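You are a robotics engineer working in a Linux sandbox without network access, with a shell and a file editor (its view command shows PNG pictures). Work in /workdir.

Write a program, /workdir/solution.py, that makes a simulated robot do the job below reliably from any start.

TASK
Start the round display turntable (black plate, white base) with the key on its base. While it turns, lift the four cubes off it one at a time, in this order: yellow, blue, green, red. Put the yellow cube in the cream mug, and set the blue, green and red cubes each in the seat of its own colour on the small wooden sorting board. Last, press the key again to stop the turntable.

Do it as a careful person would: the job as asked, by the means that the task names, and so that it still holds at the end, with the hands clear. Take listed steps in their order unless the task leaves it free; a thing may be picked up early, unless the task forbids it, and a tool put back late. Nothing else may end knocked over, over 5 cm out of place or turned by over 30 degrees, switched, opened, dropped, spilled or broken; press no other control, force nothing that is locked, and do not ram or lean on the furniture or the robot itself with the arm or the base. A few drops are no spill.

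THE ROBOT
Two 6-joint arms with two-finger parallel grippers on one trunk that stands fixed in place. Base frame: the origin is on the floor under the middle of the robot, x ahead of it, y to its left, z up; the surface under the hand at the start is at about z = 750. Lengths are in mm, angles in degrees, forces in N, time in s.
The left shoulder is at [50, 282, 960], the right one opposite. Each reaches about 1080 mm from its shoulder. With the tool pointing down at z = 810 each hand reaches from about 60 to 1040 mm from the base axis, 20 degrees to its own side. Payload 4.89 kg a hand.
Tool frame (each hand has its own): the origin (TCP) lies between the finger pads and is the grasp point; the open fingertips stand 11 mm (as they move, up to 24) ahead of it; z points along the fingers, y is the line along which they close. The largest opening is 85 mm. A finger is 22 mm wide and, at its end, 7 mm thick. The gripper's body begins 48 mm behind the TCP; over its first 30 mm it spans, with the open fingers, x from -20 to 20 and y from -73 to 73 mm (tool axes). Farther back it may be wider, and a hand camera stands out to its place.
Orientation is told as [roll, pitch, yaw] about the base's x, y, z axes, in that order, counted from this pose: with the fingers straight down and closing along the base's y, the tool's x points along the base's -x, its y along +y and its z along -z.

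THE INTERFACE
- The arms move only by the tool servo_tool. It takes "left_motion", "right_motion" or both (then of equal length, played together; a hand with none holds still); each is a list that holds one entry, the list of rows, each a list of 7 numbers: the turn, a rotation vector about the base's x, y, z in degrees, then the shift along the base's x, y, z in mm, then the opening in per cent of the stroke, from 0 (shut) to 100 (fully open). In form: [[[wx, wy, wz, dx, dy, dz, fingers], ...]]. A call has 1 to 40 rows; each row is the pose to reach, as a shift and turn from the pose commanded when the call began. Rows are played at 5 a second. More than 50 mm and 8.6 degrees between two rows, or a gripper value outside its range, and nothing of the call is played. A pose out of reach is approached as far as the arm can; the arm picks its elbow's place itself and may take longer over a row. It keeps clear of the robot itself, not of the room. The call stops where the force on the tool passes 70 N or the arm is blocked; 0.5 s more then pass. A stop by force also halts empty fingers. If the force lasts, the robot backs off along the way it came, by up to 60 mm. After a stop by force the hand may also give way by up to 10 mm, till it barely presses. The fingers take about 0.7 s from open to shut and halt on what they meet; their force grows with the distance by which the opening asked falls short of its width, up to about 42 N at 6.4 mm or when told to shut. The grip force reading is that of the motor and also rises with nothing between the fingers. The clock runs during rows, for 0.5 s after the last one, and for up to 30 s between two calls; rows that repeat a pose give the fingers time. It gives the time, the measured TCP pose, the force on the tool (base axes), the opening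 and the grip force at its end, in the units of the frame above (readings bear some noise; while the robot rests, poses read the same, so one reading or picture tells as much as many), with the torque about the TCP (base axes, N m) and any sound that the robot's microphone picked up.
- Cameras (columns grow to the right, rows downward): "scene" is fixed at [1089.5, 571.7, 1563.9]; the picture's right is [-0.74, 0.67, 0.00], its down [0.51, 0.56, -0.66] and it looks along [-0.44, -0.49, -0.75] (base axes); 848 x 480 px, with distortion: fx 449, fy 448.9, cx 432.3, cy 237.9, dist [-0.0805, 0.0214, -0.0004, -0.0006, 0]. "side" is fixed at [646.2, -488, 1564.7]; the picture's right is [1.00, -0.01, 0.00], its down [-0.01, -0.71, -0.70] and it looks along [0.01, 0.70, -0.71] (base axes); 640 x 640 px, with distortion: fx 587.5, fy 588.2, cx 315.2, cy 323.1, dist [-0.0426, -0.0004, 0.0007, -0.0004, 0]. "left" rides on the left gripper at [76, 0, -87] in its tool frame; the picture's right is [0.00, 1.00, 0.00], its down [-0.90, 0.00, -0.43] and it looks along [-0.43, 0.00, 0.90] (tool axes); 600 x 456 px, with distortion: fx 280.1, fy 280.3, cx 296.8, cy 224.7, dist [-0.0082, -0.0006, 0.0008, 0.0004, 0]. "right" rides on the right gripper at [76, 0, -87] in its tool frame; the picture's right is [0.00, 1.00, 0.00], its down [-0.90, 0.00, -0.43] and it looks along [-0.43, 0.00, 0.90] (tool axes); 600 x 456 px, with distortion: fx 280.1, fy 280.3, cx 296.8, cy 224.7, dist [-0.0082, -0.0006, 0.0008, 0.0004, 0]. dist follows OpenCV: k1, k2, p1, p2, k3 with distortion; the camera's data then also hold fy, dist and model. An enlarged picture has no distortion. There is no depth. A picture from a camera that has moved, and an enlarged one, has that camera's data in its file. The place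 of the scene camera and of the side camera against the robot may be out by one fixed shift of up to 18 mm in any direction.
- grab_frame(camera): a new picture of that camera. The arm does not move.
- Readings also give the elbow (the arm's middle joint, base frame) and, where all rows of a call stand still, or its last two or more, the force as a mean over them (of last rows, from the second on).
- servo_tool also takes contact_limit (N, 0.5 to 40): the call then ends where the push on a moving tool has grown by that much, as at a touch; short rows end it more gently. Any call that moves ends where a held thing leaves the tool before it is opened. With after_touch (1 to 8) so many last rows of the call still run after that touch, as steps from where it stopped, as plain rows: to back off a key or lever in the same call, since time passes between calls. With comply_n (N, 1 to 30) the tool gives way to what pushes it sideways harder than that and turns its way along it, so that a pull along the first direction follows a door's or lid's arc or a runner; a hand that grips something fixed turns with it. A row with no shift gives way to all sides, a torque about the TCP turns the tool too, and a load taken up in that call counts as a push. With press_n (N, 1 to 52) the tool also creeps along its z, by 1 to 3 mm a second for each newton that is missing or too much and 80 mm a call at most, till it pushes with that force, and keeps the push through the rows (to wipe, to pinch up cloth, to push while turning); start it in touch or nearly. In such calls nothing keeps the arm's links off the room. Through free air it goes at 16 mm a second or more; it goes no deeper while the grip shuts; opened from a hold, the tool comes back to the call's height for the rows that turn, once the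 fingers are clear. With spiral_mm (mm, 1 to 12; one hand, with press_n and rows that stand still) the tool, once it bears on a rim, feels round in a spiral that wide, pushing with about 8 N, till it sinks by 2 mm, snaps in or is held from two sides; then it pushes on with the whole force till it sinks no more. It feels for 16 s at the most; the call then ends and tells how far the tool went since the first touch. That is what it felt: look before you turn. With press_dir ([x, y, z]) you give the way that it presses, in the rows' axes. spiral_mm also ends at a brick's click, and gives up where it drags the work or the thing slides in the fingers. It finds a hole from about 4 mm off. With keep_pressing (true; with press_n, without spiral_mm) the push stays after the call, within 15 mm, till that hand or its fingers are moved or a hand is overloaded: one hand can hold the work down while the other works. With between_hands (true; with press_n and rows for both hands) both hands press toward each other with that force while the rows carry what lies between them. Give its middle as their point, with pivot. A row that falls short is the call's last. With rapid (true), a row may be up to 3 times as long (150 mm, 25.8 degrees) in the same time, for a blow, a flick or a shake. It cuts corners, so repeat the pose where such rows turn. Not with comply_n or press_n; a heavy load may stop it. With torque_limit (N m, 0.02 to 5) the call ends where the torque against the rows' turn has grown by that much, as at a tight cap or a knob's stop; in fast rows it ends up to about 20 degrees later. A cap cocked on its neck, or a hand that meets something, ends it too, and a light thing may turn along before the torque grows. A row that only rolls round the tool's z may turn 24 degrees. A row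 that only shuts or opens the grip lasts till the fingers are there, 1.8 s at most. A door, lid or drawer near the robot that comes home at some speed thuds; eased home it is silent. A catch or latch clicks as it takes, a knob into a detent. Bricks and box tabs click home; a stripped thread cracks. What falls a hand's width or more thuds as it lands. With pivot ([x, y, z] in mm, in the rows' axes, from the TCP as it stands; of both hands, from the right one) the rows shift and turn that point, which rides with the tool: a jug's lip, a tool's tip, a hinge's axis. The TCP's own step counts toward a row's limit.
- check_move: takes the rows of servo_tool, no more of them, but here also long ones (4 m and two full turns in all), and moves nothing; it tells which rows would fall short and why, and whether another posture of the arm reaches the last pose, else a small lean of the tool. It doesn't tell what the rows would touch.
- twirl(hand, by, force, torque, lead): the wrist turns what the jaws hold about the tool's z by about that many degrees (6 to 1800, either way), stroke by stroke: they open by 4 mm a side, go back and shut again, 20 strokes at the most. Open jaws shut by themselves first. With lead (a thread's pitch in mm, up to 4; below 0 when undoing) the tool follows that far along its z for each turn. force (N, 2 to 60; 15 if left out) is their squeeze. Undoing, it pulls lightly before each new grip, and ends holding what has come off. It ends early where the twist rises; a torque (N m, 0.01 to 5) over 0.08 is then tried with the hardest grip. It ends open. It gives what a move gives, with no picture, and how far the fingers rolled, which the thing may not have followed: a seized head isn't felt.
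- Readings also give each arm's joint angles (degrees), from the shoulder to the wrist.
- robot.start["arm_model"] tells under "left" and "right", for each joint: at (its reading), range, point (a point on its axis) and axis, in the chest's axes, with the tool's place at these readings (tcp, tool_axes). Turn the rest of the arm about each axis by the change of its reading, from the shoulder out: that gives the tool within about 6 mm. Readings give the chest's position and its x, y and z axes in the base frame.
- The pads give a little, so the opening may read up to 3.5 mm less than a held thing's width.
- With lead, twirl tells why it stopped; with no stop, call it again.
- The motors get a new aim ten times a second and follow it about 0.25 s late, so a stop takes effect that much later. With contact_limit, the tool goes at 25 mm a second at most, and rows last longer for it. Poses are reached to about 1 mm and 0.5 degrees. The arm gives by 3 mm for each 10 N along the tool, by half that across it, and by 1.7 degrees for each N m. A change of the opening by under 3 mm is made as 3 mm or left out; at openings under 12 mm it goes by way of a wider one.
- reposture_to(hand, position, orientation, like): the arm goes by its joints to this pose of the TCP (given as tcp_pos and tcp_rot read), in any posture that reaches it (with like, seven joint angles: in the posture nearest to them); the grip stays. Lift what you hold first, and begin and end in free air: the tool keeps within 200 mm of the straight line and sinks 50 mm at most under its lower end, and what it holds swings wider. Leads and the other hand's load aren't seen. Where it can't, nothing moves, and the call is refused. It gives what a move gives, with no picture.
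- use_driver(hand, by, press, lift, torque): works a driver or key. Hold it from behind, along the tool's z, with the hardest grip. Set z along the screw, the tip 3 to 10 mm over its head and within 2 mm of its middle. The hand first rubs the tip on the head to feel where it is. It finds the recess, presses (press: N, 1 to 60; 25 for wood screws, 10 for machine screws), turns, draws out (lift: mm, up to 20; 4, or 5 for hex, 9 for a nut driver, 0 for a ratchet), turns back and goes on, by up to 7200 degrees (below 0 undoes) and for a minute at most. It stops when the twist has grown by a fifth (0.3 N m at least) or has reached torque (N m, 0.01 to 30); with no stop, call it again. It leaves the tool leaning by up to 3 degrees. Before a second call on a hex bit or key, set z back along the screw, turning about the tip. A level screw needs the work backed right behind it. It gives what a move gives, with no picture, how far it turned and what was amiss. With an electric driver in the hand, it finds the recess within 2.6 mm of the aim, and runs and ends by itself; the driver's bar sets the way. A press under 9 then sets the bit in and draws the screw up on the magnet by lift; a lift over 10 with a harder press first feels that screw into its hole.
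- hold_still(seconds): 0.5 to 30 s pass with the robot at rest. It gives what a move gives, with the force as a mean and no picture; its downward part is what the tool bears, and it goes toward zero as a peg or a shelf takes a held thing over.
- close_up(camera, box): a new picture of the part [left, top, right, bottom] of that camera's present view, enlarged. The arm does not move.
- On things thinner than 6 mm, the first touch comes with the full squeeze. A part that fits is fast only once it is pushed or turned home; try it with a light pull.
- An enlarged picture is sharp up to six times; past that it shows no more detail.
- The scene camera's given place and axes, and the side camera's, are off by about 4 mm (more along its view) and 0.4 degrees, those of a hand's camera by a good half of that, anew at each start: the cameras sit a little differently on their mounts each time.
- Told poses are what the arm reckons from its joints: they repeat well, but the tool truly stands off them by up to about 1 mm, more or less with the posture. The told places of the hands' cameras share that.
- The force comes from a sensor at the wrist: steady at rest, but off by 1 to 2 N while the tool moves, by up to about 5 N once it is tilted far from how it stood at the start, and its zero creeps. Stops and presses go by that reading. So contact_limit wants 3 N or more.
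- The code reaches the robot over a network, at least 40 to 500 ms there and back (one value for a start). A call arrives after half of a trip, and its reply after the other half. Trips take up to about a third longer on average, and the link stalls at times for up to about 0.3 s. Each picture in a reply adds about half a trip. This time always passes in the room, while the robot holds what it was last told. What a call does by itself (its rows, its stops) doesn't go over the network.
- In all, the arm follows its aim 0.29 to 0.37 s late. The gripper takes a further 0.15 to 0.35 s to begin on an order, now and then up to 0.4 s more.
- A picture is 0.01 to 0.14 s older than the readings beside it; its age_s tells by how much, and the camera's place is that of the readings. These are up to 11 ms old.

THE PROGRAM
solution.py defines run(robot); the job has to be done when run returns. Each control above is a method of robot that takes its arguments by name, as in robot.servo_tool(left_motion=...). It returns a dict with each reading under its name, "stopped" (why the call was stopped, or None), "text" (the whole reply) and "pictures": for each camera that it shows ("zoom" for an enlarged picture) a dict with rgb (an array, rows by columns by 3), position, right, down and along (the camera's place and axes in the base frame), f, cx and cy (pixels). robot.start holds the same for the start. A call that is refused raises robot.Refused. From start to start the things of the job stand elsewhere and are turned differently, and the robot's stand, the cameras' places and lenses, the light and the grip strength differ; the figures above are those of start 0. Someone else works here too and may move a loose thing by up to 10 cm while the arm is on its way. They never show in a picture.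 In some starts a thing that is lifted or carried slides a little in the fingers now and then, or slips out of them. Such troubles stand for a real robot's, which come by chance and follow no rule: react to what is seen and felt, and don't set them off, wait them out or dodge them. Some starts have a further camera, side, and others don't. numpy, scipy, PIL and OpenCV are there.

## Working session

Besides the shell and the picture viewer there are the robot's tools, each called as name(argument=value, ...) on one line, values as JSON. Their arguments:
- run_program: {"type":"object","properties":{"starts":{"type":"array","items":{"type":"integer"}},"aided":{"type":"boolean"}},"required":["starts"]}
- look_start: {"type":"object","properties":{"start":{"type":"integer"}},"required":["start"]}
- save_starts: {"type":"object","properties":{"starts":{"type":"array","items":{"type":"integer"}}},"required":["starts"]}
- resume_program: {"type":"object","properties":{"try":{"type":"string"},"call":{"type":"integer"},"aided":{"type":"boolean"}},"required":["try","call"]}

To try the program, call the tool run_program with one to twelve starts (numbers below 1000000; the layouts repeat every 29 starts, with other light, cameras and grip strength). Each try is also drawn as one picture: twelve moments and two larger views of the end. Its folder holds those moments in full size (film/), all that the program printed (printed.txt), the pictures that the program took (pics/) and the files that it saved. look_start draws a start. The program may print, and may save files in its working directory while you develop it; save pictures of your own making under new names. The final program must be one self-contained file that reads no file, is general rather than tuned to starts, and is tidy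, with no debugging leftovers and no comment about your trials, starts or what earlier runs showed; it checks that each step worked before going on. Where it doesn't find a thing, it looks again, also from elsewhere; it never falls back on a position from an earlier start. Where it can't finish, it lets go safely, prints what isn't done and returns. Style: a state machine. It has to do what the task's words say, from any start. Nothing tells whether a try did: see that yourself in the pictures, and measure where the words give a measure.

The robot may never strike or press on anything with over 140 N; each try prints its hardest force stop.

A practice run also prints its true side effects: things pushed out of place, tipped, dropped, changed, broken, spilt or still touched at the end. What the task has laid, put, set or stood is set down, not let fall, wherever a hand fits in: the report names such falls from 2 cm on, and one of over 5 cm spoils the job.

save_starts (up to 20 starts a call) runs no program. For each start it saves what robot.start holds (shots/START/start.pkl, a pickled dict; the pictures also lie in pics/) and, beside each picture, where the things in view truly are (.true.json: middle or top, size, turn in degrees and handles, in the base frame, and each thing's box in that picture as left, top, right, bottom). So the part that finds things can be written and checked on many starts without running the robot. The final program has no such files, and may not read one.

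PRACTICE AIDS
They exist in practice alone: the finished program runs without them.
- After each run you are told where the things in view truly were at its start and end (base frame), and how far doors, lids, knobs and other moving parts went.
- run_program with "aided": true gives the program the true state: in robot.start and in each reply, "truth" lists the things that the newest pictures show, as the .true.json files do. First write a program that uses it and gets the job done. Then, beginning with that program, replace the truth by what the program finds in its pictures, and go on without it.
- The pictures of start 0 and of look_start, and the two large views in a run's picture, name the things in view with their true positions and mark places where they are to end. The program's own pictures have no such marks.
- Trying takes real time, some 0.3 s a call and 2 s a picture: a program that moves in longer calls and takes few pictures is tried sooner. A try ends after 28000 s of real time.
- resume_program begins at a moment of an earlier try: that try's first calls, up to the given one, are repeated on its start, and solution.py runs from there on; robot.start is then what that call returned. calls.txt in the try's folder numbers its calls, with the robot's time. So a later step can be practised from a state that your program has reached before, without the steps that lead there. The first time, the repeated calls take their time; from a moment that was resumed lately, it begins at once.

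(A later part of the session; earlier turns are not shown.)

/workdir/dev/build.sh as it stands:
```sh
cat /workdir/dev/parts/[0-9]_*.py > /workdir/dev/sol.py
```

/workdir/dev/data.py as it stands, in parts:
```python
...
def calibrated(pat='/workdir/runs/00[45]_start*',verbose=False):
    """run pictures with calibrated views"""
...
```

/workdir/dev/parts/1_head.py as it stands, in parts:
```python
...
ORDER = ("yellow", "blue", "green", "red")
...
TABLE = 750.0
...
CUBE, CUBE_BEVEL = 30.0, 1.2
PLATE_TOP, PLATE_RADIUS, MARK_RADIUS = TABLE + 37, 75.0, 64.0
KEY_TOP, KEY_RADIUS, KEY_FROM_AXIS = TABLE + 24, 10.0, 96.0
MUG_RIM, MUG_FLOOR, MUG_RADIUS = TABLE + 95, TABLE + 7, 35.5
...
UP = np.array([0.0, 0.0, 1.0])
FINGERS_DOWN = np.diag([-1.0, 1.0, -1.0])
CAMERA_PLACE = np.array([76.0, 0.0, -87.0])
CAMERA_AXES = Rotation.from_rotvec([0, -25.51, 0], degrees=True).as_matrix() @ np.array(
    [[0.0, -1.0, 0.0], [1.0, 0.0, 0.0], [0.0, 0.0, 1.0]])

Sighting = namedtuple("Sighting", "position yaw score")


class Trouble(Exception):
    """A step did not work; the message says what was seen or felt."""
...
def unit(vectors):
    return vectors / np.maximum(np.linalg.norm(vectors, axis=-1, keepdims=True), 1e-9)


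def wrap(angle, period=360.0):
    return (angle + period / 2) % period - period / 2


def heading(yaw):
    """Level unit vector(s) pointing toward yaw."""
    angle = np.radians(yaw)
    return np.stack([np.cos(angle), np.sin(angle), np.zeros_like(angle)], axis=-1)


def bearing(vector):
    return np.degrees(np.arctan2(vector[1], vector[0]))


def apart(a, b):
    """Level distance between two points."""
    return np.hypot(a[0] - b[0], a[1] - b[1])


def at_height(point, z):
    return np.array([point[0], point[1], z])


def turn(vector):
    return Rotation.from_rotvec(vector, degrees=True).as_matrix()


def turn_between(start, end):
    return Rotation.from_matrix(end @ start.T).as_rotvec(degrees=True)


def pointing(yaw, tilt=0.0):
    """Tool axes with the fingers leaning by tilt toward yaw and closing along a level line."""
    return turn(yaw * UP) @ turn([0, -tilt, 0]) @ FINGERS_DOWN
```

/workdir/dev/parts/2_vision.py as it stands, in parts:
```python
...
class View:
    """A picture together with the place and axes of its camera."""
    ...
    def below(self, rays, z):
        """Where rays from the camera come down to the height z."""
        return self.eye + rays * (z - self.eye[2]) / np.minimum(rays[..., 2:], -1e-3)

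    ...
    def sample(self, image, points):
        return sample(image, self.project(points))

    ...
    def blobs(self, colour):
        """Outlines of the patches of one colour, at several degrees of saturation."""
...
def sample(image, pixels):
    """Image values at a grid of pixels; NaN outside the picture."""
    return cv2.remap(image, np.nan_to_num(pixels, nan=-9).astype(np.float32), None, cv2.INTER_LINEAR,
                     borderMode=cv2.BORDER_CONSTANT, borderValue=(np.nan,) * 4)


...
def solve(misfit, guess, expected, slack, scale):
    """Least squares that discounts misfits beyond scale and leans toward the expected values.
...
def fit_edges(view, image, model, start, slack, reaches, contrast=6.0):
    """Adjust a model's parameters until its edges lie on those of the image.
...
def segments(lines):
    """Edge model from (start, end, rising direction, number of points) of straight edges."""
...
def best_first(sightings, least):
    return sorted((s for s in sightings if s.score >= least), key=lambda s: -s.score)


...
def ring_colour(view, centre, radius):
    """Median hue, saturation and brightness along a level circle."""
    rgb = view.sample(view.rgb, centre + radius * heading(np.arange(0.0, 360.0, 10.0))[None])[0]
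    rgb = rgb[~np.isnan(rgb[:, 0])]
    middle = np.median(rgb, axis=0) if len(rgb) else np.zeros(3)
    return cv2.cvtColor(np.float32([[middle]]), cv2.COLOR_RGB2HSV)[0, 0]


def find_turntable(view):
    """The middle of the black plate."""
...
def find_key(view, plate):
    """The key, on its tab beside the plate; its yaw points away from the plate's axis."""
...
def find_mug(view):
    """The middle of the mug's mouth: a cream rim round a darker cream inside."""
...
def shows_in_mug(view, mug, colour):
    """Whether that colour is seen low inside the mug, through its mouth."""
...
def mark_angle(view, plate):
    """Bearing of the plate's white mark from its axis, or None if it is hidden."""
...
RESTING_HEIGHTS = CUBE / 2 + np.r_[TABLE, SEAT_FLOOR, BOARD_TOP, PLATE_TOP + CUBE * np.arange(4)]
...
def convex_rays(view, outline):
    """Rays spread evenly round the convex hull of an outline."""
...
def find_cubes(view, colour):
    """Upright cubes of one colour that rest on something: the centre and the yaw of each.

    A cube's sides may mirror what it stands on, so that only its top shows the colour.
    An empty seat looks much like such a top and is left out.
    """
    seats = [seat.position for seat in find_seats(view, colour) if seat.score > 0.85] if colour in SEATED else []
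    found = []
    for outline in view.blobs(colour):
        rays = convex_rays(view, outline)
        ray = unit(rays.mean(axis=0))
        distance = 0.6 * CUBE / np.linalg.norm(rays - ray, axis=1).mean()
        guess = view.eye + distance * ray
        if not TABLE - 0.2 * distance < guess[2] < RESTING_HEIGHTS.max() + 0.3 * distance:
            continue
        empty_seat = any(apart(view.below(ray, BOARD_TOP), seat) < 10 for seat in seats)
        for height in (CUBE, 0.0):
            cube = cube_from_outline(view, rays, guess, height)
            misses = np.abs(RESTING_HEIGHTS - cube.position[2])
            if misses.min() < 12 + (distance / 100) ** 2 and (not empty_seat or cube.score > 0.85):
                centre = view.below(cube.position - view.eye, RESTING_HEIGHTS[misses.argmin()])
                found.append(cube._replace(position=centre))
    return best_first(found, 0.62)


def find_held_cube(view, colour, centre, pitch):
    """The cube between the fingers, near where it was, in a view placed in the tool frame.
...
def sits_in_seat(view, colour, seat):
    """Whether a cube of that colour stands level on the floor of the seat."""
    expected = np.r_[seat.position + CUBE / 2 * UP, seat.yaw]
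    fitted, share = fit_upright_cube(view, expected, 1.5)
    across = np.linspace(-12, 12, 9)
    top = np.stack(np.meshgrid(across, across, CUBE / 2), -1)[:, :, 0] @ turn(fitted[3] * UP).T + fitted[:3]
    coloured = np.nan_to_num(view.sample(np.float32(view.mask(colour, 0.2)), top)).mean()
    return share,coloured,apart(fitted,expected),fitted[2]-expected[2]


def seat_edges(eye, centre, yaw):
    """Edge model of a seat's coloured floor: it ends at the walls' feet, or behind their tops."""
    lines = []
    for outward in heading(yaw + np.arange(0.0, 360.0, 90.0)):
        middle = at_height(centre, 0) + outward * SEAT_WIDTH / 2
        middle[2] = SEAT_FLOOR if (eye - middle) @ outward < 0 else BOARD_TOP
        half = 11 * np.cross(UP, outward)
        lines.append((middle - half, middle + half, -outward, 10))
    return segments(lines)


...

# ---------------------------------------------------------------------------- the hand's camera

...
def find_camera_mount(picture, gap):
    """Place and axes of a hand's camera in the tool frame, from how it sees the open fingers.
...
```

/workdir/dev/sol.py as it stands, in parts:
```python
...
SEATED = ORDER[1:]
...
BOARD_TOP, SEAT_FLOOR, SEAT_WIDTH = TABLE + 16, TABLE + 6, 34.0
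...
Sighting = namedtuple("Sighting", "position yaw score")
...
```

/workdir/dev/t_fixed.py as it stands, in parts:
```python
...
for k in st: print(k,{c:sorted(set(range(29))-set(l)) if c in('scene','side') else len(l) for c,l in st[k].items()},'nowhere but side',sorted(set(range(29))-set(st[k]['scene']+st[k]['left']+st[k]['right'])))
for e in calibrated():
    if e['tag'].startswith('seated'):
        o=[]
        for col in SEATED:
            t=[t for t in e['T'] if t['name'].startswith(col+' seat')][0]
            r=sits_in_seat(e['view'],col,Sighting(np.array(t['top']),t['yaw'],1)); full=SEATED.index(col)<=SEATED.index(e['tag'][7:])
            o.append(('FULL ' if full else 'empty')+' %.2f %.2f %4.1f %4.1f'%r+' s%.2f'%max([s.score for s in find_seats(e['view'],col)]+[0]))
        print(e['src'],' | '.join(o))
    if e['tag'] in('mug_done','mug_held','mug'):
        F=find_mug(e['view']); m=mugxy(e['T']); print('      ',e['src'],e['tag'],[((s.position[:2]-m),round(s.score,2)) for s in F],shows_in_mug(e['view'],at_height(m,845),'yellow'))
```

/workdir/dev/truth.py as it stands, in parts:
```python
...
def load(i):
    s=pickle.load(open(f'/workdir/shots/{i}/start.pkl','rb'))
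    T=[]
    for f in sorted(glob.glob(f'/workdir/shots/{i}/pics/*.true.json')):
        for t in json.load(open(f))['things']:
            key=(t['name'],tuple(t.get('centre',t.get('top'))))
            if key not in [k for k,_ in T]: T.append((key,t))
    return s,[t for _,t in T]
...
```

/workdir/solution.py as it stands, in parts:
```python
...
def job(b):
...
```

View /workdir/dev/a.png

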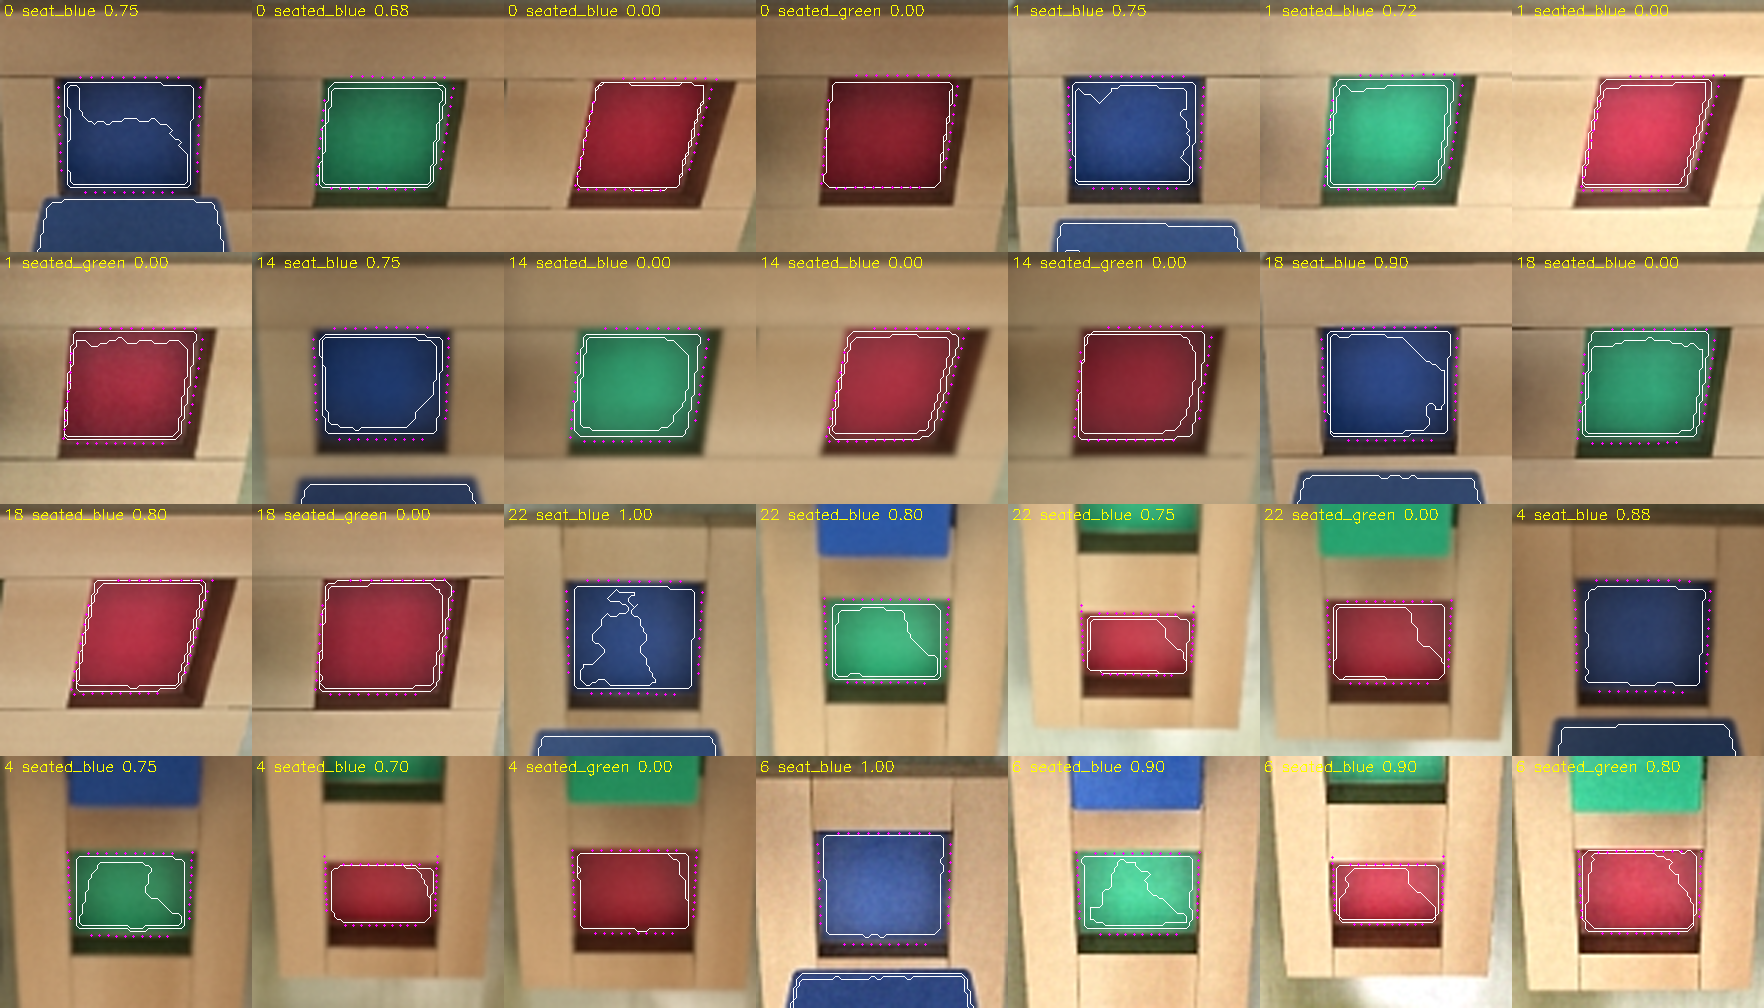

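```bash
cd /workdir/dev/parts; python - <<'E'
s=open('2_vision.py').read()
a=s.index('def seat_edges('); b=s.index("# ---------------------------------------------------------------------------- the hand's camera")
s=s[:a]+'''def seat_edges(parameters):
    """Edge model of a seat's opening, from its x, y and yaw."""
    lines = []
    for outward in heading(parameters[2] + np.arange(0.0, 360.0, 90.0)):
        middle = at_height(parameters, BOARD_TOP) + outward * SEAT_WIDTH / 2
        half = 13 * np.array([-outward[1], outward[0], 0])
        lines.append((middle - half, middle + half, outward, 10))
    return segments(lines)


def find_seats(view, colour):
    """Empty seats of one colour, set in wood: the middle of the floor and the yaw of each."""
    woodiness = view.rgb[..., :2].min(axis=2)
    found = []
    for outline in view.blobs(colour):
        patch = view.below(convex_rays(view, outline), (SEAT_FLOOR + BOARD_TOP) / 2)
        middle, sides, yaw = cv2.minAreaRect(np.float32(patch[:, :2]))
        if not 12 < min(sides) <= max(sides) < SEAT_WIDTH + 10:
            continue
        fitted, share = fit_edges(view, woodiness, seat_edges, [*middle, yaw], 10, (5, 1.5))
        hue, saturation, _ = ring_colour(view, at_height(fitted, BOARD_TOP), 0.77 * SEAT_WIDTH)
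        if 10 < hue < 55 and 0.1 < saturation < 0.7:
            found.append(Sighting(at_height(fitted, SEAT_FLOOR), fitted[2], share))
    return best_first(found, 0.7)


'''+s[b:]
s=s.replace("    return share,coloured,apart(fitted,expected),fitted[2]-expected[2]\n","    return share > 0.5 and coloured > 0.8 and apart(fitted, expected) < 3.5 and fitted[2] < expected[2] + 5\n")
open('2_vision.py','w').write(s)
E
cd ..; sh build.sh; python - <<'E'
s=open('t_fixed.py').read()
s=s[:s.index('for e in calibrated')]+'''
E=[]
for e in calibrated():
    if e['tag'].startswith('seat'):
        k=SEATED.index(e['tag'].split('_')[1]); o=[]
        for j,col in enumerate(SEATED):
            t=[t for t in e['T'] if t['name'].startswith(col+' seat')][0]; full=j<k+e['tag'].startswith('seated'); F=find_seats(e['view'],col)
            if F and not full: E.append([*(F[0].position-t['top'])[:2],wrap(F[0].yaw-t['yaw'],90),F[0].score])
            o.append(('FULL ' if full else 'empty')+(' %.2f'%F[0].score if F else ' ----'))
        if e['tag'] in('seat_blue','seated_blue','seated_red'): print(e['src'],e['tag'],' | '.join(o))
E=np.array(E); np.set_printoptions(precision=2); print(len(E),E.mean(0),E.std(0),np.abs(E).max(0))
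'''
open('t_fixed.py','w').write(s)
E
python t_fixed.py
```

```text
plate {'scene': [], 'right': 19, 'side': [], 'left': 19} nowhere but side []
mug {'scene': [], 'side': [], 'left': 17, 'right': 4} nowhere but side []
blue {'scene': [6, 15, 18, 22], 'right': 26, 'left': 17, 'side': []} nowhere but side []
green {'scene': [6], 'right': 24, 'left': 24, 'side': []} nowhere but side []
red {'scene': [6, 12], 'right': 29, 'left': 29, 'side': []} nowhere but side []
0 seat_blue empty 0.75 | empty 1.00 | empty 1.00
0 seated_blue FULL  0.95 | empty 1.00 | empty 1.00
0 seated_red FULL  0.93 | FULL  0.80 | FULL  0.90
1 seat_blue empty 0.93 | empty 1.00 | empty 1.00
1 seated_blue FULL  0.90 | empty 1.00 | empty 1.00
1 seated_red FULL  0.95 | FULL  0.75 | FULL  0.82
14 seat_blue empty ---- | empty 0.75 | empty 1.00
14 seated_blue FULL  0.70 | empty 0.93 | empty 0.97
14 seated_red FULL  ---- | FULL  0.72 | FULL  0.70
18 seat_blue empty 0.90 | empty 1.00 | empty 1.00
18 seated_blue FULL  0.88 | empty 1.00 | empty 1.00
18 seated_red FULL  0.72 | FULL  0.93 | FULL  0.93
22 seat_blue empty 1.00 | empty ---- | empty ----
22 seated_blue FULL  0.70 | empty 1.00 | empty 1.00
22 seated_red FULL  ---- | FULL  ---- | FULL  0.75
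4 seat_blue empty 1.00 | empty ---- | empty ----
4 seated_blue FULL  ---- | empty 0.88 | empty 1.00
4 seated_red FULL  0.70 | FULL  ---- | FULL  0.93
6 seat_blue empty 1.00 | empty ---- | empty ----
6 seated_blue FULL  1.00 | empty 1.00 | empty 1.00
6 seated_red FULL  0.70 | FULL  0.75 | FULL  0.95
54 [-0.37 -0.33  0.03  0.95] [0.28 0.26 0.24 0.09] [1.18 0.9  1.   1.  ]
```

```bash
cd /workdir; python - <<'E'
import pickle
log=pickle.load(open('runs/005_start4/log.pkl','rb'))
seen=set()
for e in log:
    r=e['reply']
    if r.get('stopped') and r['stopped'][:20] not in seen: seen.add(r['stopped'][:20]); print(repr(r['stopped']))
print([k for k in log[3]['reply']])
E
grep -n "MUG\|touch" runs/005_start4/printed.txt runs/005_start1/printed.txt runs/005_start18/printed.txt | cut -c1-420 | head -20
```

```text
"stopped in row 22 (right hand): the force on the tool changed by as much as was asked; the commanded pose now lies on the row's line, as far along as the tool got"
"stopped in row 10 (right hand): the force on the tool changed by as much as was asked; the commanded pose now lies on the row's line, as far along as the tool got"
"stopped in row 11 (right hand): the force on the tool changed by as much as was asked; the commanded pose now lies on the row's line, as far along as the tool got"
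['stopped', 'taken', 'truth']
runs/005_start4/printed.txt:10:move right 16 [727.6 -21.  807.2] -> [727.5, -21.0, 815.7] [-0.1, 0.1, 45.0] t 26.1 F [0.1, 1.1, -0.6] gap 0.0 20.8 stop None ['a touch in row 12; it went on from row 15', 'heard: click']
runs/005_start4/printed.txt:20:MUG tilt 40 cube centre at [1030.33732882  -16.01827642  822.10009455] off [-0.99822684  0.978775   25.10011041]
runs/005_start4/printed.txt:65:move right 16 [728.1 -21.3 807. ] -> [728.3, -21.4, 816.0] [0.0, 0.0, 45.0] t 161.6 F [0.2, 0.1, -1.3] gap 0.0 18.5 stop None ['a touch in row 12; it went on from row 15', 'heard: click']
runs/005_start1/printed.txt:10:move left 16 [781.3 208.7 807.3] -> [780.8, 208.6, 815.6] [-0.1, 0.3, 44.9] t 24.3 F [0.3, 0.1, 0.1] gap 0.0 27.0 stop None ['a touch in row 12; it went on from row 15', 'heard: click']
runs/005_start1/printed.txt:20:MUG tilt 18 cube centre at [1034.66478646  329.40116809  807.35670807] off [ 1.11210183 -0.11501962 24.3       ]
runs/005_start1/printed.txt:65:move left 16 [780.4 209.  807. ] -> [780.5, 209.0, 815.5] [-0.1, 0.2, 45.2] t 147.5 F [0.2, 0.1, 0.2] gap 0.0 21.5 stop None ['a touch in row 12; it went on from row 15', 'heard: click']
runs/005_start18/printed.txt:10:move left 16 [432.6 549.7 806.4] -> [432.5, 549.6, 816.1] [-0.2, 0.1, 89.6] t 24.1 F [-0.7, 0.4, -0.6] gap 0.0 32.7 stop None ['a touch in row 11; it went on from row 15', 'heard: click']
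runs/005_start18/printed.txt:20:MUG tilt 0 cube centre at [727.35594501 777.02075868 802.5979195 ] off [-0.09841225 -0.23572723 24.60273862]
runs/005_start18/printed.txt:65:move left 16 [433.4 549.2 807.5] -> [433.3, 548.9, 816.1] [0.2, -0.1, 90.1] t 142.1 F [0.0, 0.6, -0.4] gap 0.0 32.8 stop None ['a touch in row 11; it went on from row 15', 'heard: click']
```

```bash
cd /workdir/dev/parts; python - <<'E'
s=open('2_vision.py').read()
s=s.replace('''def find_seats(view, colour):''','''def shows_far_wall(view, colour, seat):
    """Whether a dark wall lies beyond the coloured floor, as it does in an empty seat."""
    sides = heading(seat.yaw + np.arange(0.0, 360.0, 90.0))
    far = (sides @ (seat.position - view.eye)).argmax()
    middle = at_height(seat.position, (SEAT_FLOOR + BOARD_TOP) / 2)
    floor = middle + np.linspace(-8, 8, 5)[:, None] * sides[far - 1]
    channel = view.rgb[..., ("red", "green", "blue").index(colour)].copy()
    on_floor, on_wall = view.sample(channel, np.array([floor, floor + sides[far] * SEAT_WIDTH / 2])).mean(axis=1)
    return on_wall < 0.72 * on_floor


def find_seats(view, colour):''')
s=s.replace('''        hue, saturation, _ = ring_colour(view, at_height(fitted, BOARD_TOP), 0.77 * SEAT_WIDTH)
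        if 10 < hue < 55 and 0.1 < saturation < 0.7:
            found.append(Sighting(at_height(fitted, SEAT_FLOOR), fitted[2], share))''','''        seat = Sighting(at_height(fitted, SEAT_FLOOR), fitted[2], share)
        hue, saturation, _ = ring_colour(view, at_height(fitted, BOARD_TOP), 0.77 * SEAT_WIDTH)
        if 10 < hue < 55 and 0.1 < saturation < 0.7 and shows_far_wall(view, colour, seat):
            found.append(seat)''')
s=s.replace('''    seats = [seat.position for seat in find_seats(view, colour) if seat.score > 0.85] if colour in SEATED else []
''','''    seats = find_seats(view, colour) if colour in SEATED else []
''')
s=s.replace('''        empty_seat = any(apart(view.below(ray, BOARD_TOP), seat) < 10 for seat in seats)
''','''        if any(apart(view.below(ray, BOARD_TOP), seat.position) < 10 for seat in seats):
            continue
''').replace(" and (not empty_seat or cube.score > 0.85):",":")
open('2_vision.py','w').write(s)
E
cat > 3_robot.py <<'E'
# ---------------------------------------------------------------------------- arms and hands

class Arm:
    """The joints of one arm, to tell which poses it reaches."""

    def __init__(self, start, side):
        model = start["arm_model"][side]
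        chest, origin = np.array(start["chest axes"]).T, np.array(start["chest position"])
        real = np.linalg.norm(model["axis"], axis=1) > 0.5
        self.home = np.array(model["at"])[real]
        self.limits = np.array(model["range"])[real].T
        self.points = np.array(model["point"])[real] @ chest.T + origin
        self.directions = unit(np.array(model["axis"])[real] @ chest.T)
        self.tcp = chest @ model["tcp"] + origin
        self.axes = Rotation.from_matrix(chest @ np.array(model["tool_axes"]).T).as_matrix()
        self.base = self.points[0]

    def forward(self, angles):
        """Tool position and axes at these joint angles, and how each joint moves the tool."""
        rotation, shift, points, directions = np.eye(3), np.zeros(3), [], []
        turns = turn(self.directions * (angles - self.home)[:, None])
        for point, direction, step in zip(self.points, self.directions, turns):
            points.append(rotation @ point + shift)
            directions.append(rotation @ direction)
            shift, rotation = points[-1] - rotation @ step @ point, rotation @ step
        tcp, directions = rotation @ self.tcp + shift, np.array(directions)
        rates = np.hstack([np.radians(np.cross(directions, tcp - points)), 3 * directions]).T
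        return tcp, rotation @ self.axes, rates

    def reaches(self, position, axes):
        """Whether the pose is reached with the elbow still somewhat bent."""
        angles = self.home
        for _ in range(30):
            tcp, tool, rates = self.forward(angles)
            error = np.r_[position - tcp, 3 * turn_between(tool, axes)]
            if np.linalg.norm(error) < 0.5:
                return angles[2] > LEAST_ELBOW
            step = np.linalg.solve(rates.T @ rates + 0.01 * np.eye(len(angles)), rates.T @ error)
            angles = np.clip(angles + step * min(1, 20 / np.abs(step).max()), *self.limits)
        return False

    def azimuth(self, point):
        return bearing(point - self.base)

    def least_tilt(self, yaw, places, least=0.0):
        """The least lean toward yaw with which all of places(axes) are reached, or None."""
        for tilt in np.arange(least, MOST_TILT, 3.0):
            axes = pointing(yaw, tilt)
            if all(self.reaches(position, axes) for position in places(axes)):
                return tilt
        return None


class Hand:
    """One arm with its gripper and its camera."""

    def __init__(self, robot, side):
        self.robot, self.side = robot, side
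        self.arm = Arm(robot.start, side)
        self.opening = OPEN
        self.mount_fits = []
        self.trips = []
        self.read(robot.start)
        self.aim = self.position, self.axes

    def read(self, reply):
        self.time = reply["time"]
        self.gap = reply[self.side + "_finger_gap"]
        self.position = np.array(reply[self.side + "_tcp_pos"], float)
        self.axes = Rotation.from_euler("xyz", reply[self.side + "_tcp_rot"], degrees=True).as_matrix() @ FINGERS_DOWN

    def wait(self, seconds=0.5):
        self.read(self.robot.hold_still(seconds=float(seconds)))

    def play(self, rows, **options):
        """Play rows of (position, axes, opening). Returns why they were stopped, or None."""
        for first in range(0, len(rows), MOST_ROWS):
            part = rows[first:first + MOST_ROWS]
            origin, frame = self.aim
            motion = [[*turn_between(frame, axes).tolist(), *(position - origin).tolist(), float(opening)]
                      for position, axes, opening in part]
            reply = self.robot.servo_tool(**{self.side + "_motion": [motion]}, **options)
            self.read(reply)
            position, axes, self.opening = part[-1]
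            # Rows count from the commanded pose, which the readings follow only roughly.
            miss, twist = self.position - position, turn_between(axes, self.axes)
            astray = reply["stopped"] or np.linalg.norm(miss) > 3 or np.linalg.norm(twist) > 2
            trust = 1.0 if astray else 0.35
            self.aim = position + trust * miss, turn(trust * twist) @ axes
            if reply["stopped"]:
                return reply["stopped"]
        return None

    def rows_through(self, poses, step):
        """Rows from the commanded pose through the given (position, axes), step apart at most."""
        rows = []
        for (start, frame), (end, axes) in zip([self.aim, *poses], poses):
            twist = turn_between(frame, axes)
            count = int(np.ceil(max(np.linalg.norm(end - start) / step, np.linalg.norm(twist) / 7.5)))
            rows += [(start + share * (end - start), turn(share * twist) @ frame, self.opening)
                     for share in np.linspace(0, 1, count + 1)[1:]]
        return rows or [(*self.aim, self.opening)]

    def move(self, *poses, step=35.0):
        """Go through free air and come to rest."""
        rows = self.rows_through(poses, step)
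        stopped = self.play(rows + rows[-1:])
        if stopped:
            raise Trouble(stopped)

    def feel(self, position, force, step):
        """Go straight to position, or until something is touched. Returns whether it was."""
        return bool(self.play(self.rows_through([(position, self.aim[1])], step), contact_limit=force))

    def rise(self, height):
        self.move((self.aim[0] + height * UP, self.aim[1]), step=15.0)

    def set_opening(self, opening):
        if opening != self.opening:
            self.play([(*self.aim, opening)] * 4)

    def calibrate(self, picture):
        """Learn the camera's mount from pictures of the open fingers, until three agree well."""
        if self.gap > 84 and sum(share > 0.95 for *_, share in self.mount_fits) < 3:
            self.mount_fits.append(find_camera_mount(picture, self.gap))

    def mount(self):
        best = max((share for *_, share in self.mount_fits), default=0.0)
        if best < 0.7:
            return CAMERA_PLACE, CAMERA_AXES
        places, axes, _ = zip(*(fit for fit in self.mount_fits if fit[2] > best - 0.04))
        return np.mean(places, axis=0), Rotation.from_matrix(axes).mean().as_matrix()

    def view_of(self, picture):
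        self.calibrate(picture)
        place, axes = self.mount()
        return View(picture, self.position + self.axes @ place, self.axes @ axes)

    def look(self):
        return self.view_of(self.robot.grab_frame(camera=self.side)["pictures"][self.side])

    def timed_look(self):
        """A view and the time that it shows, told from the readings before and after it."""
        self.wait()
        before = self.time
        picture = self.robot.grab_frame(camera=self.side)["pictures"][self.side]
        self.wait()
        # Between the readings lie the wait of a second and two and a half trips over the network.
        self.trips.append(max(self.time - before - 1.0, 0.0) / 2.5)
        return self.view_of(picture), before + self.trips[-1] - picture.get("age_s", 0.0)

    def next_motion_time(self):
        """When the arm will begin to follow a call that is made right after the last reply."""
        return self.time + np.median(self.trips) + ARM_LAG


E
cat > 4_job.py <<'E'
# ---------------------------------------------------------------------------- the job

class State(Enum):
    SURVEY = auto()
    START = auto()
    PICK = auto()
    PLACE = auto()
    CHECK = auto()
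    STOP = auto()
    SEARCH = auto()
    GIVE_UP = auto()
    DONE = auto()


class Lost(Trouble):
    """A thing is not where it was last seen."""

    def __init__(self, name):
        super().__init__(f"the {name} is not where it was expected")
        self.name = name


Held = namedtuple("Held", "centre pitch")  # a cube in the tool frame
Grasp = namedtuple("Grasp", "centre yaw tilt angle")  # angle: the plate's turn since the cube was seen
Obstacle = namedtuple("Obstacle", "centre radius top")


def distance_to_way(point, start, end):
    way = at_height(end - start, 0)
    share = np.clip((point - start) @ way / max(way @ way, 1e-6), 0, 1)
    return apart(point, start + share * way)


def grasp_position(centre, axes):
    """Where the TCP stands to hold a cube by its upper half."""
    depth = GRASP_DEPTH - 8 * np.hypot(*axes[:2, 2])
    return centre + (CUBE / 2 - depth) * UP - FINGERTIP * axes[:, 2]


class Job:
    """The state machine. Each state does one step, checks it and names the next state."""

    def __init__(self, robot):
        self.robot = robot
        self.hands = [Hand(robot, side) for side in ("left", "right")]
        self.hand = None
        self.fixed_cameras = [name for name in ("scene", "side") if name in robot.start["pictures"]]
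        self.places = {}  # the last sighting of each thing
        self.to_do = list(ORDER)
        self.held = None
        self.cube_time = 0.0  # when the next cube was last seen
        self.turning = self.started = False
        self.mark = None  # time and bearing of the plate's mark
        self.mark_steps = []  # (seconds, degrees) between sightings of the mark
        self.lost = self.after_search = None

    def run(self):
        steps = {State.SURVEY: self.survey, State.START: self.start, State.PICK: self.pick,
                 State.PLACE: self.place, State.CHECK: self.check, State.STOP: self.stop,
                 State.SEARCH: self.search, State.GIVE_UP: self.give_up}
        visits = Counter()
        state = State.SURVEY
        while state is not State.DONE:
            visits[state, len(self.to_do)] += 1
            if visits[state, len(self.to_do)] > MOST_VISITS:
                print(f"{state.name} does not succeed.")
                state = State.GIVE_UP
            try:
                state = steps[state]()
            except (Trouble, self.robot.Refused) as trouble:
                print(f"{state.name}: {trouble}")
                state = self.recover(state, trouble)
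        self.report()

    def recover(self, state, trouble):
        """The state to go on with after a step has failed."""
        if self.held and self.hand.gap < HELD_GAP[0]:
            print(f"The {self.cube} has slipped out of the fingers.")
            self.places[self.cube] = Sighting(at_height(self.hand.position, RESTING_HEIGHTS[0]), 0.0, 0.0)
            self.held, self.lost, self.after_search = None, self.cube, State.PICK
            return State.SEARCH
        if isinstance(trouble, Lost):
            self.lost, self.after_search = trouble.name, state
            return State.SEARCH
        return state

    def report(self):
        undone = [] if self.started else ["starting the turntable"]
        undone += [f"placing the {colour} cube" for colour in self.to_do]
        undone += ["stopping the turntable"] if self.turning else []
        print("Not done: " + ", ".join(undone) + "." if undone else "The job is done.")

    # ---- what is known

    @property
    def colour(self):
        return self.to_do[0]

    @property
    def cube(self):
        return f"{self.colour} cube"

    @property
    def target(self):
        return f"{self.colour} seat" if self.colour in SEATED else "mug"

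    @property
    def plate(self):
        return self.places["turntable"].position

    @property
    def speed(self):
        """The plate's speed in degrees a second; long intervals count most."""
        seconds, degrees = np.array(self.mark_steps or [(1.0, 0.0)]).T
        return seconds @ degrees / (seconds @ seconds)

    def on_plate(self, centre):
        return centre[2] > PLATE_TOP + CUBE / 2 - 1 and apart(centre, self.plate) < PLATE_RADIUS

    def detect(self, name, view):
        """Sightings of the named thing in a view, best first, as far as they lie in the work place."""
        if name == "turntable":
            return find_turntable(view)
        if name == "mug":
            found = find_mug(view)
        else:
            colour, kind = name.split()
            found = find_seats(view, colour) if kind == "seat" else find_cubes(view, colour)
        if name.endswith("cube"):
            way = self.plate, self.places[self.target].position
            return [seen for seen in found if distance_to_way(seen.position, *way) < STRAY_CUBE]
        return [seen for seen in found if apart(seen.position, self.plate) < WORK_RADIUS]

    def sight(self, name, view):
        """Note where a view shows the named thing. Returns how far off it was expected."""
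        found = self.detect(name, view)
        if not found:
            raise Lost(name)
        before, self.places[name] = self.places[name], found[0]
        return apart(before.position, found[0].position)

    def obstacles(self):
        stacked = len(self.to_do) - bool(self.held)
        shapes = {"turntable": [(PLATE_RADIUS + 5, PLATE_TOP), (0.71 * CUBE, PLATE_TOP + CUBE * stacked)],
                  "key": [(25, KEY_TOP)], "mug": [(MUG_RADIUS + 10, MUG_RIM)]}
        for colour in SEATED:
            filled = [] if colour in self.to_do else [(0.6 * CUBE, SEAT_FLOOR + CUBE)]
            shapes[f"{colour} seat"] = [(SEAT_WIDTH, BOARD_TOP), *filled]
        return [Obstacle(self.places[name].position, *shape)
                for name in shapes if name in self.places for shape in shapes[name]]

    # ---- getting about

    def clear_height(self, start, end, axes):
        """The height at which the TCP takes the hand and its load over all between two points."""
        tops = [obstacle.top for obstacle in self.obstacles()
                if distance_to_way(obstacle.centre, start, end) < obstacle.radius + HAND_RADIUS]
        lowest = (HAND_CORNERS @ axes[2]).min()
        if self.held:
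            lowest = min(lowest, self.held.centre @ axes[2] - 0.7 * CUBE)
        return max([SEAT_FLOOR + CUBE, *tops]) + CLEARANCE - lowest

    def travel(self, position, axes):
        """Go up as far as is needed, across, and down to the pose."""
        start, frame = self.hand.aim
        clear = max(self.clear_height(start, position, tool) for tool in (frame, axes))
        corners = [(at_height(start, clear), frame)] if start[2] < clear else []
        corners += [(at_height(position, clear), axes)] if position[2] < clear else []
        self.hand.move(*corners, (position, axes))

    def park(self, hand):
        start, frame = hand.aim
        rest = np.array([*(hand.arm.base[:2] + PARKING * [1, np.sign(hand.arm.base[1])]), PARKING_HEIGHT])
        hand.move((at_height(start, max(start[2], SEARCH_HEIGHT)), frame), (rest, pointing(0)))

    def use(self, hand):
        """Make this the working hand and get the other out of its way."""
        if hand is not self.hand:
            self.park(next(other for other in self.hands if other is not hand))
            self.hand = hand

    def choose_hand(self, *points):
        """Work with the hand that has to lean least to stand over the points. Returns that lean."""
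        def lean(hand):
            tilts = [hand.arm.least_tilt(hand.arm.azimuth(point), lambda _: [point + 40 * UP, point + 130 * UP])
                     for point in points]
            return MOST_TILT if None in tilts else max(tilts)

        def effort(hand):
            return leans[hand] + 0.02 * apart(points[0], hand.arm.base) + 8 * (hand is not self.hand)

        leans = {hand: lean(hand) for hand in ([self.hand] if self.held else self.hands)}
        self.use(min(leans, key=effort))
        return leans[self.hand]

    def hover(self, point, distance, aim, yaw=None, tilt=0.0):
        """Bring the camera to where it sees point from that distance, aim degrees off the fingers."""
        def position(axes):
            ray = axes @ [-np.sin(np.radians(aim)), 0, np.cos(np.radians(aim))]
            tcp = point - distance * ray - axes @ CAMERA_PLACE
            short = max(self.clear_height(tcp, tcp, axes) - tcp[2], 0)
            return tcp + ray * short / min(ray[2], -0.5)

        arm = self.hand.arm
        for yaw in (arm.azimuth(point) if yaw is None else yaw, arm.azimuth(point)):
            lean = arm.least_tilt(yaw, lambda axes: [position(axes)], tilt)
            if lean is not None:
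                return self.travel(position(pointing(yaw, lean)), pointing(yaw, lean))
        raise Trouble("the place to look from is out of reach")

    def lower_held(self, centre, force, step):
        """Take the held cube's centre straight to a point, or until a touch. Returns whether it came."""
        touched = self.hand.feel(centre - self.hand.aim[1] @ self.held.centre, force, step)
        if self.hand.gap < HELD_GAP[0]:
            raise Trouble("the fingers are empty")
        return touched

    def held_height(self):
        return (self.hand.position + self.hand.axes @ self.held.centre)[2]

    def release(self, opening, rise):
        self.held = None
        self.hand.set_opening(opening)
        self.hand.rise(rise)

    # ---- finding things

    def survey(self):
        """Find the turntable, the mug and the seats in the pictures of the start."""
        pictures = self.robot.start["pictures"]
        if not self.places and self.hand is None:
            self.first_views = [View(pictures[name]) for name in self.fixed_cameras]
            self.first_views += [hand.view_of(pictures[hand.side]) for hand in self.hands if hand.side in pictures]
        for name in ("turntable", "mug", *(f"{colour} seat" for colour in SEATED)):
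            if name not in self.places:
                found = best_first([seen for view in self.first_views for seen in self.detect(name, view)], 0.75)
                if not found:
                    raise Lost(name)
                self.places[name] = found[0]
        return State.START

    def leads(self, name):
        """Places worth a look for a thing: its last place, then what other viewpoints suggest."""
        if name in self.places:
            yield self.places[name].position
        for camera in self.fixed_cameras:
            view = View(self.robot.grab_frame(camera=camera)["pictures"][camera])
            yield from (seen.position for seen in self.detect(name, view)[:1])
        for hand in [self.hand] if self.held else sorted(self.hands, key=lambda hand: hand is not self.hand):
            for inward, tilt in itertools.product((25, 55, -5), (0, 30)):
                self.use(hand)
                yaw = -np.sign(hand.arm.base[1]) * inward
                self.travel(at_height(hand.arm.base + SWEEP_RADIUS * heading(yaw), SWEEP_HEIGHT), pointing(yaw, tilt))
                yield from (seen.position for seen in self.detect(name, hand.look())[:1])

    def search(self):
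        """Look down on each lead from well above until the lost thing shows."""
        for lead in self.leads(self.lost):
            self.choose_hand(lead)
            if not self.held:
                self.hand.set_opening(OPEN)
            self.hover(lead, FAR_LOOK, 10, tilt=9)
            view, time = self.hand.timed_look()
            found = self.detect(self.lost, view)
            if found:
                self.places[self.lost] = found[0]
                if self.lost.endswith("cube"):
                    self.cube_time = time
                return self.after_search
        print(f"The {self.lost} is nowhere to be seen.")
        return State.GIVE_UP

    # ---- the turntable

    def note_mark(self, view, time):
        """Follow the plate's mark. Returns how far it lies off a steady turn, or None if untold."""
        angle = mark_angle(view, self.plate)
        if angle is None:
            return None
        before, self.mark = self.mark, (time, angle)
        if before is None:
            return None
        seconds = time - before[0]
        surprise = wrap(angle - before[1] - self.speed * seconds)
        if not self.mark_steps or abs(surprise) < 15 + seconds:
            self.mark_steps.append((seconds, self.speed * seconds + surprise))
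        return surprise

    def watch_plate(self):
        """Tell from the plate's mark whether it turns, and how fast."""
        self.hover(self.plate, NEAR_LOOK, 14, yaw=bearing(-self.hand.aim[1][:, 0]))
        self.mark, self.mark_steps = None, []
        for _ in range(5):
            view, time = self.hand.timed_look()
            self.sight("turntable", view)
            self.note_mark(view, time)
            if self.mark_steps:
                break
        self.turning = abs(self.speed) > 3

    def find_key_below(self):
        """Stand over the key, the fingers closing toward the plate's axis, and see it from there."""
        self.choose_hand(self.plate)
        self.hand.set_opening(OPEN)
        key = self.places.get("key")
        for attempt in range(5):
            if key:
                azimuth = self.hand.arm.azimuth(key.position)
                axes = pointing(azimuth + wrap(key.yaw + 90 - azimuth, 180))
                self.travel(at_height(key.position, max(self.clear_height(key.position, key.position, axes),
                                                        KEY_TOP + 110)), axes)
            else:
                self.hover(self.plate, NEAR_LOOK + 20 * attempt, 14, tilt=6 * attempt)
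            view = self.hand.look()
            self.sight("turntable", view)
            expected, key = key, next(iter(find_key(view, self.plate)), None)
            if key:
                self.places["key"] = key
                if expected and apart(expected.position, key.position) < 10 and abs(wrap(expected.yaw - key.yaw)) < 8:
                    return key
        raise Trouble("the key is not seen")

    def press_key(self):
        key, hand = self.find_key_below(), self.hand
        ready = key.position + 1.0 * heading(key.yaw) + (FINGERTIP + 11) * UP
        hand.set_opening(SHUT)
        hand.move((at_height(ready, hand.aim[0][2]), hand.aim[1]))
        height, axes = hand.aim[0][2], hand.aim[1]
        blocked = hand.feel(ready, 8, 5.0)
        if not blocked:
            depths = [*np.arange(1.5, 21.1, 1.5), 13, 1]
            hand.play([(ready - depth * UP, axes, SHUT) for depth in depths], contact_limit=6, after_touch=2)
        hand.move((at_height(ready, height), axes), step=25.0)
        hand.set_opening(OPEN)
        if blocked:
            raise Trouble("something was in the way above the key")

    def switch(self, on):
        """Press the key unless the plate already does as wanted, then see what it does."""
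        if self.turning is None:
            self.watch_plate()
        if self.turning != on:
            self.press_key()
            self.turning = None
            self.watch_plate()
        if self.turning != on:
            raise Trouble("the plate does not turn" if on else "the plate still turns")

    def start(self):
        self.switch(on=True)
        self.started = True
        return State.PICK

    def stop(self):
        self.switch(on=False)
        self.park(self.hand)
        return State.DONE

    # ---- picking

    def carried(self, cube, angle):
        """A cube's centre and yaw after the plate has turned on by angle."""
        if not self.on_plate(cube.position):
            return cube.position, cube.yaw
        return self.plate + turn(angle * UP) @ (cube.position - self.plate), cube.yaw + angle

    def plan_grasp(self, cube, tilt):
        """The roomiest grasp that the arm reaches; on the plate that includes when to shut."""
        arm, obstacles = self.hand.arm, self.obstacles()
        present = bearing(-self.hand.aim[1][:, 0])
        if self.on_plate(cube.position) and apart(cube.position, self.plate) < CUBE:
            obstacles = [obstacle for obstacle in obstacles if apart(obstacle.centre, self.plate) > 1]

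        def cost(grasp):
            parts = grasp.centre + HAND_PARTS @ turn(grasp.yaw * UP).T
            crowding = sum(max(obstacle.radius + 15 - apart(part, obstacle.centre), 0)
                           for part in parts for obstacle in obstacles if part[2] < obstacle.top + 1)
            return (crowding + 0.1 * abs(wrap(grasp.yaw - arm.azimuth(grasp.centre) + lead))
                    + 0.03 * abs(wrap(grasp.yaw - present)) + 0.02 * apart(grasp.centre, arm.base))

        angles = np.arange(0.0, 360.0, 5.0) if self.on_plate(cube.position) else [0.0]
        lead = 0.4 * self.speed * (len(angles) > 1)
        options = []
        for angle in angles:
            centre, yaw = self.carried(cube, angle)
            azimuth = arm.azimuth(centre)
            nearest = azimuth + wrap(yaw - azimuth, 90)
            options += [Grasp(centre, nearest + quarter, tilt, angle)
                        for quarter in (0, -np.copysign(90, nearest - azimuth))]
        for grasp in sorted(options, key=cost)[:4]:
            lean = arm.least_tilt(grasp.yaw, lambda axes: [grasp_position(grasp.centre, axes) + 60 * UP], tilt)
            if lean is not None:
                return grasp._replace(tilt=lean)
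        raise Trouble(f"the {self.cube} is out of reach")

    def pick(self):
        """Hover over the next cube, see it afresh, and lift it if it is where it was expected."""
        stacked = at_height(self.plate, PLATE_TOP + CUBE * (len(self.to_do) - 0.5))
        cube = self.places.setdefault(self.cube, Sighting(stacked, 0.0, 0.0))
        target = self.places[self.target].position
        tilt = self.choose_hand(cube.position, target)
        grasp = self.plan_grasp(cube, tilt)
        self.hand.set_opening(OPEN)
        point = at_height(self.plate, cube.position[2]) if self.on_plate(cube.position) else cube.position
        self.hover(point, CUBE_LOOK, 20, grasp.yaw, grasp.tilt)
        view, time = self.hand.timed_look()
        if self.on_plate(cube.position):
            self.sight("turntable", view)
            if abs(self.note_mark(view, time) or 0) > 45:
                self.turning = None
                return State.START
        self.sight(self.cube, view)
        cube, self.cube_time = self.places[self.cube], time
        seen = at_height(self.plate, cube.position[2]) if self.on_plate(cube.position) else cube.position
        if np.linalg.norm(seen - point) > 20:
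            return State.PICK
        self.take(cube, self.plan_grasp(cube, tilt))
        return State.PLACE

    def take(self, cube, grasp):
        """Come down on a cube, going along with the plate, shut the fingers and lift it."""
        hand = self.hand
        speed = self.speed if self.on_plate(cube.position) else 0.0

        def pose(seconds, angle, yaw):
            """The hand's pose so long after the order to shut, given the plate's angle then."""
            swept = speed * min(seconds, FOLLOW_TIME)
            axes = pointing(yaw + swept, grasp.tilt)
            height = np.interp(seconds, [-DIVE_TIME, 0, LIFT_TIME, LIFT_TIME + 0.6], [GRASP_DEPTH + 9, 0, 0, 30])
            return grasp_position(self.carried(cube, angle + swept)[0], axes) + height * UP, axes

        ready, axes = pose(-DIVE_TIME, grasp.angle, grasp.yaw)
        hand.opening = GRASP_OPENING
        self.travel(at_height(ready, self.clear_height(ready, ready, axes)), axes)
        if hand.feel(ready, 8, 5.0):
            raise Trouble(f"something was in the way above the {self.cube}")
        delay, angle = 0.2 + DIVE_TIME, 0.0
        while speed:
            # A cube on the plate's axis shows the same pose after each quarter turn.
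            period = (90 if apart(cube.position, self.plate) < 4 else 360) / abs(speed)
            begin = hand.next_motion_time() - self.cube_time
            delay = (grasp.angle / speed - begin - DIVE_TIME - 0.4) % period + DIVE_TIME + 0.4
            angle = speed * (begin + delay)
            if delay < 5.5:
                break
            hand.wait(delay - 5.0)
        waiting = int(round(delay / ROW_TIME))
        times = ROW_TIME * np.arange(1, waiting + 11) - delay
        rows = [(*pose(max(t, -DIVE_TIME), angle, grasp.yaw), SHUT if t > 0 else GRASP_OPENING) for t in times]
        stopped = hand.play(rows)
        if not stopped and HELD_GAP[0] < hand.gap < HELD_GAP[1]:
            position, axes = pose(0, angle, grasp.yaw)
            self.held = Held(axes.T @ (self.carried(cube, angle)[0] - position), grasp.tilt)
            return
        if hand.gap > HELD_GAP[0] and hand.opening == SHUT:
            hand.feel(hand.aim[0] - 32 * UP, 4, 3.0)
        self.release(GRASP_OPENING, 40)
        raise Trouble(stopped or f"the fingers did not shut squarely on the {self.cube}")

    # ---- placing

    def place(self):
        """Hover over the cube's target, see both afresh, and set the cube down there."""
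        if self.hand.gap < HELD_GAP[0]:
            raise Trouble("the fingers are empty")
        target = self.places[self.target]
        azimuth = self.hand.arm.azimuth(target.position)
        yaw = azimuth if self.target == "mug" else azimuth + wrap(target.yaw - azimuth, 90)
        self.hover(target.position, NEAR_LOOK, 13, yaw, self.held.pitch)
        view = self.hand.look()
        in_hand = find_held_cube(View(view.picture, *self.hand.mount()), self.colour, *self.held)
        if in_hand:
            swung = abs(in_hand[0].yaw - self.held.pitch) > 6
            self.held = Held(in_hand[0].position, in_hand[0].yaw if swung else self.held.pitch)
        if self.sight(self.target, view) > 25:
            return State.PLACE
        if self.target == "mug":
            self.put_in_mug(self.places["mug"].position)
        else:
            self.put_in_seat(self.places[self.target], yaw)
        return State.CHECK

    def bring_over(self, centre, yaw):
        """Bring the held cube's centre to a point, as level as the arm's reach allows."""
        tilt = self.hand.arm.least_tilt(yaw, lambda axes: [centre - axes @ self.held.centre], self.held.pitch)
        if tilt is None:
            raise Trouble(f"the {self.target} is out of reach")
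        axes = pointing(yaw, tilt)
        position = centre - axes @ self.held.centre
        start = self.hand.aim[0]
        self.hand.move((at_height(position, max(start[2] - 30, position[2])), axes), (position, axes), step=20.0)

    def put_in_mug(self, mug):
        """Reach into the mug until the fingers' flanks meet its rim, ease off and let go."""
        yaw = self.hand.arm.azimuth(mug)
        # Leaning fingers need more room on the near side of the mouth.
        mouth = mug + heading(yaw) * np.clip(0.5 * self.held.pitch, 0, 9)
        self.bring_over(mouth + CUBE * UP, yaw)
        touched = self.lower_held(at_height(mouth, MUG_FLOOR + CUBE), 4, 3.0)
        if not touched or self.held_height() > MUG_RIM - CUBE / 2 + 3:
            raise Trouble("the cube has met the mug's rim" if touched else "no mug was felt")
        self.hand.rise(6)
        self.release(MUG_OPENING, 65)

    def put_in_seat(self, seat, yaw):
        """Lower the cube into its seat and let go once it stands on the floor."""
        seated = seat.position + CUBE / 2 * UP
        self.bring_over(seated + 17 * UP, yaw + wrap(seat.yaw - yaw, 90))
        touched = self.lower_held(seated - 6 * UP, 4, 2.0)
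        if not touched or self.held_height() > seated[2] + 4.5:
            raise Trouble("the cube has met the seat's edge" if touched else "no seat was felt")
        self.release(SEAT_OPENING, 35)

    def check(self):
        """See that the cube lies in its target; if it does not, it is sought and taken again."""
        target = self.places[self.target]
        self.places[self.cube] = Sighting(at_height(target.position, RESTING_HEIGHTS[0]), target.yaw, 0.0)
        for farther in (0, 70):
            if self.target == "mug":
                self.hover(target.position, FAR_LOOK - 60 + 2 * farther, 3)
                view = self.hand.look()
                self.sight("mug", view)
                done = shows_in_mug(view, self.places["mug"].position, self.colour)
            else:
                self.hover(target.position, CUBE_LOOK + farther, 22, bearing(-self.hand.aim[1][:, 0]))
                done = sits_in_seat(self.hand.look(), self.colour, target)
            if done:
                print(f"The {self.cube} is in the {self.target}.")
                self.to_do.pop(0)
                return State.PICK if self.to_do else State.STOP
        print(f"The {self.cube} is not seen in the {self.target}.")
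        self.lost, self.after_search = self.cube, State.PICK
        return State.SEARCH

    # ---- giving up

    def put_back(self):
        """Set the held cube down on the middle of the plate, or on what stands there."""
        self.hover(self.plate, NEAR_LOOK, 13, tilt=self.held.pitch)
        self.sight("turntable", self.hand.look())
        axes = self.hand.aim[1]
        position = self.plate - axes @ self.held.centre
        self.travel(at_height(position, self.clear_height(position, position, axes)), axes)

    def set_down(self):
        self.hand.feel(at_height(self.hand.aim[0], TABLE + FINGERTIP), 4, 3.0)
        self.release(GRASP_OPENING, 50)

    def give_up(self):
        """Leave things safe: nothing in the hand, the plate at rest and the hand clear."""
        steps = [self.put_back, self.set_down] if self.held else []
        steps += [lambda: self.switch(on=False)] if self.turning is not False else []
        steps += [lambda: self.park(self.hand)] if self.hand else []
        for step in steps:
            try:
                step()
            except (Trouble, self.robot.Refused) as trouble:
                print(f"GIVE_UP: {trouble}")
        return State.DONE


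def run(robot):
    Job(robot).run()
E
python - <<'E'
h=open('1_head.py').read()
h=h.replace('''
Sighting = namedtuple''','''FINGERTIP = 22.5  # ahead of the TCP, when shut on a cube
HAND_CORNERS = np.array([[11.0, 0, 24], [-11, 0, 24], [100, 0, -70]])  # fingertips and camera, tool frame
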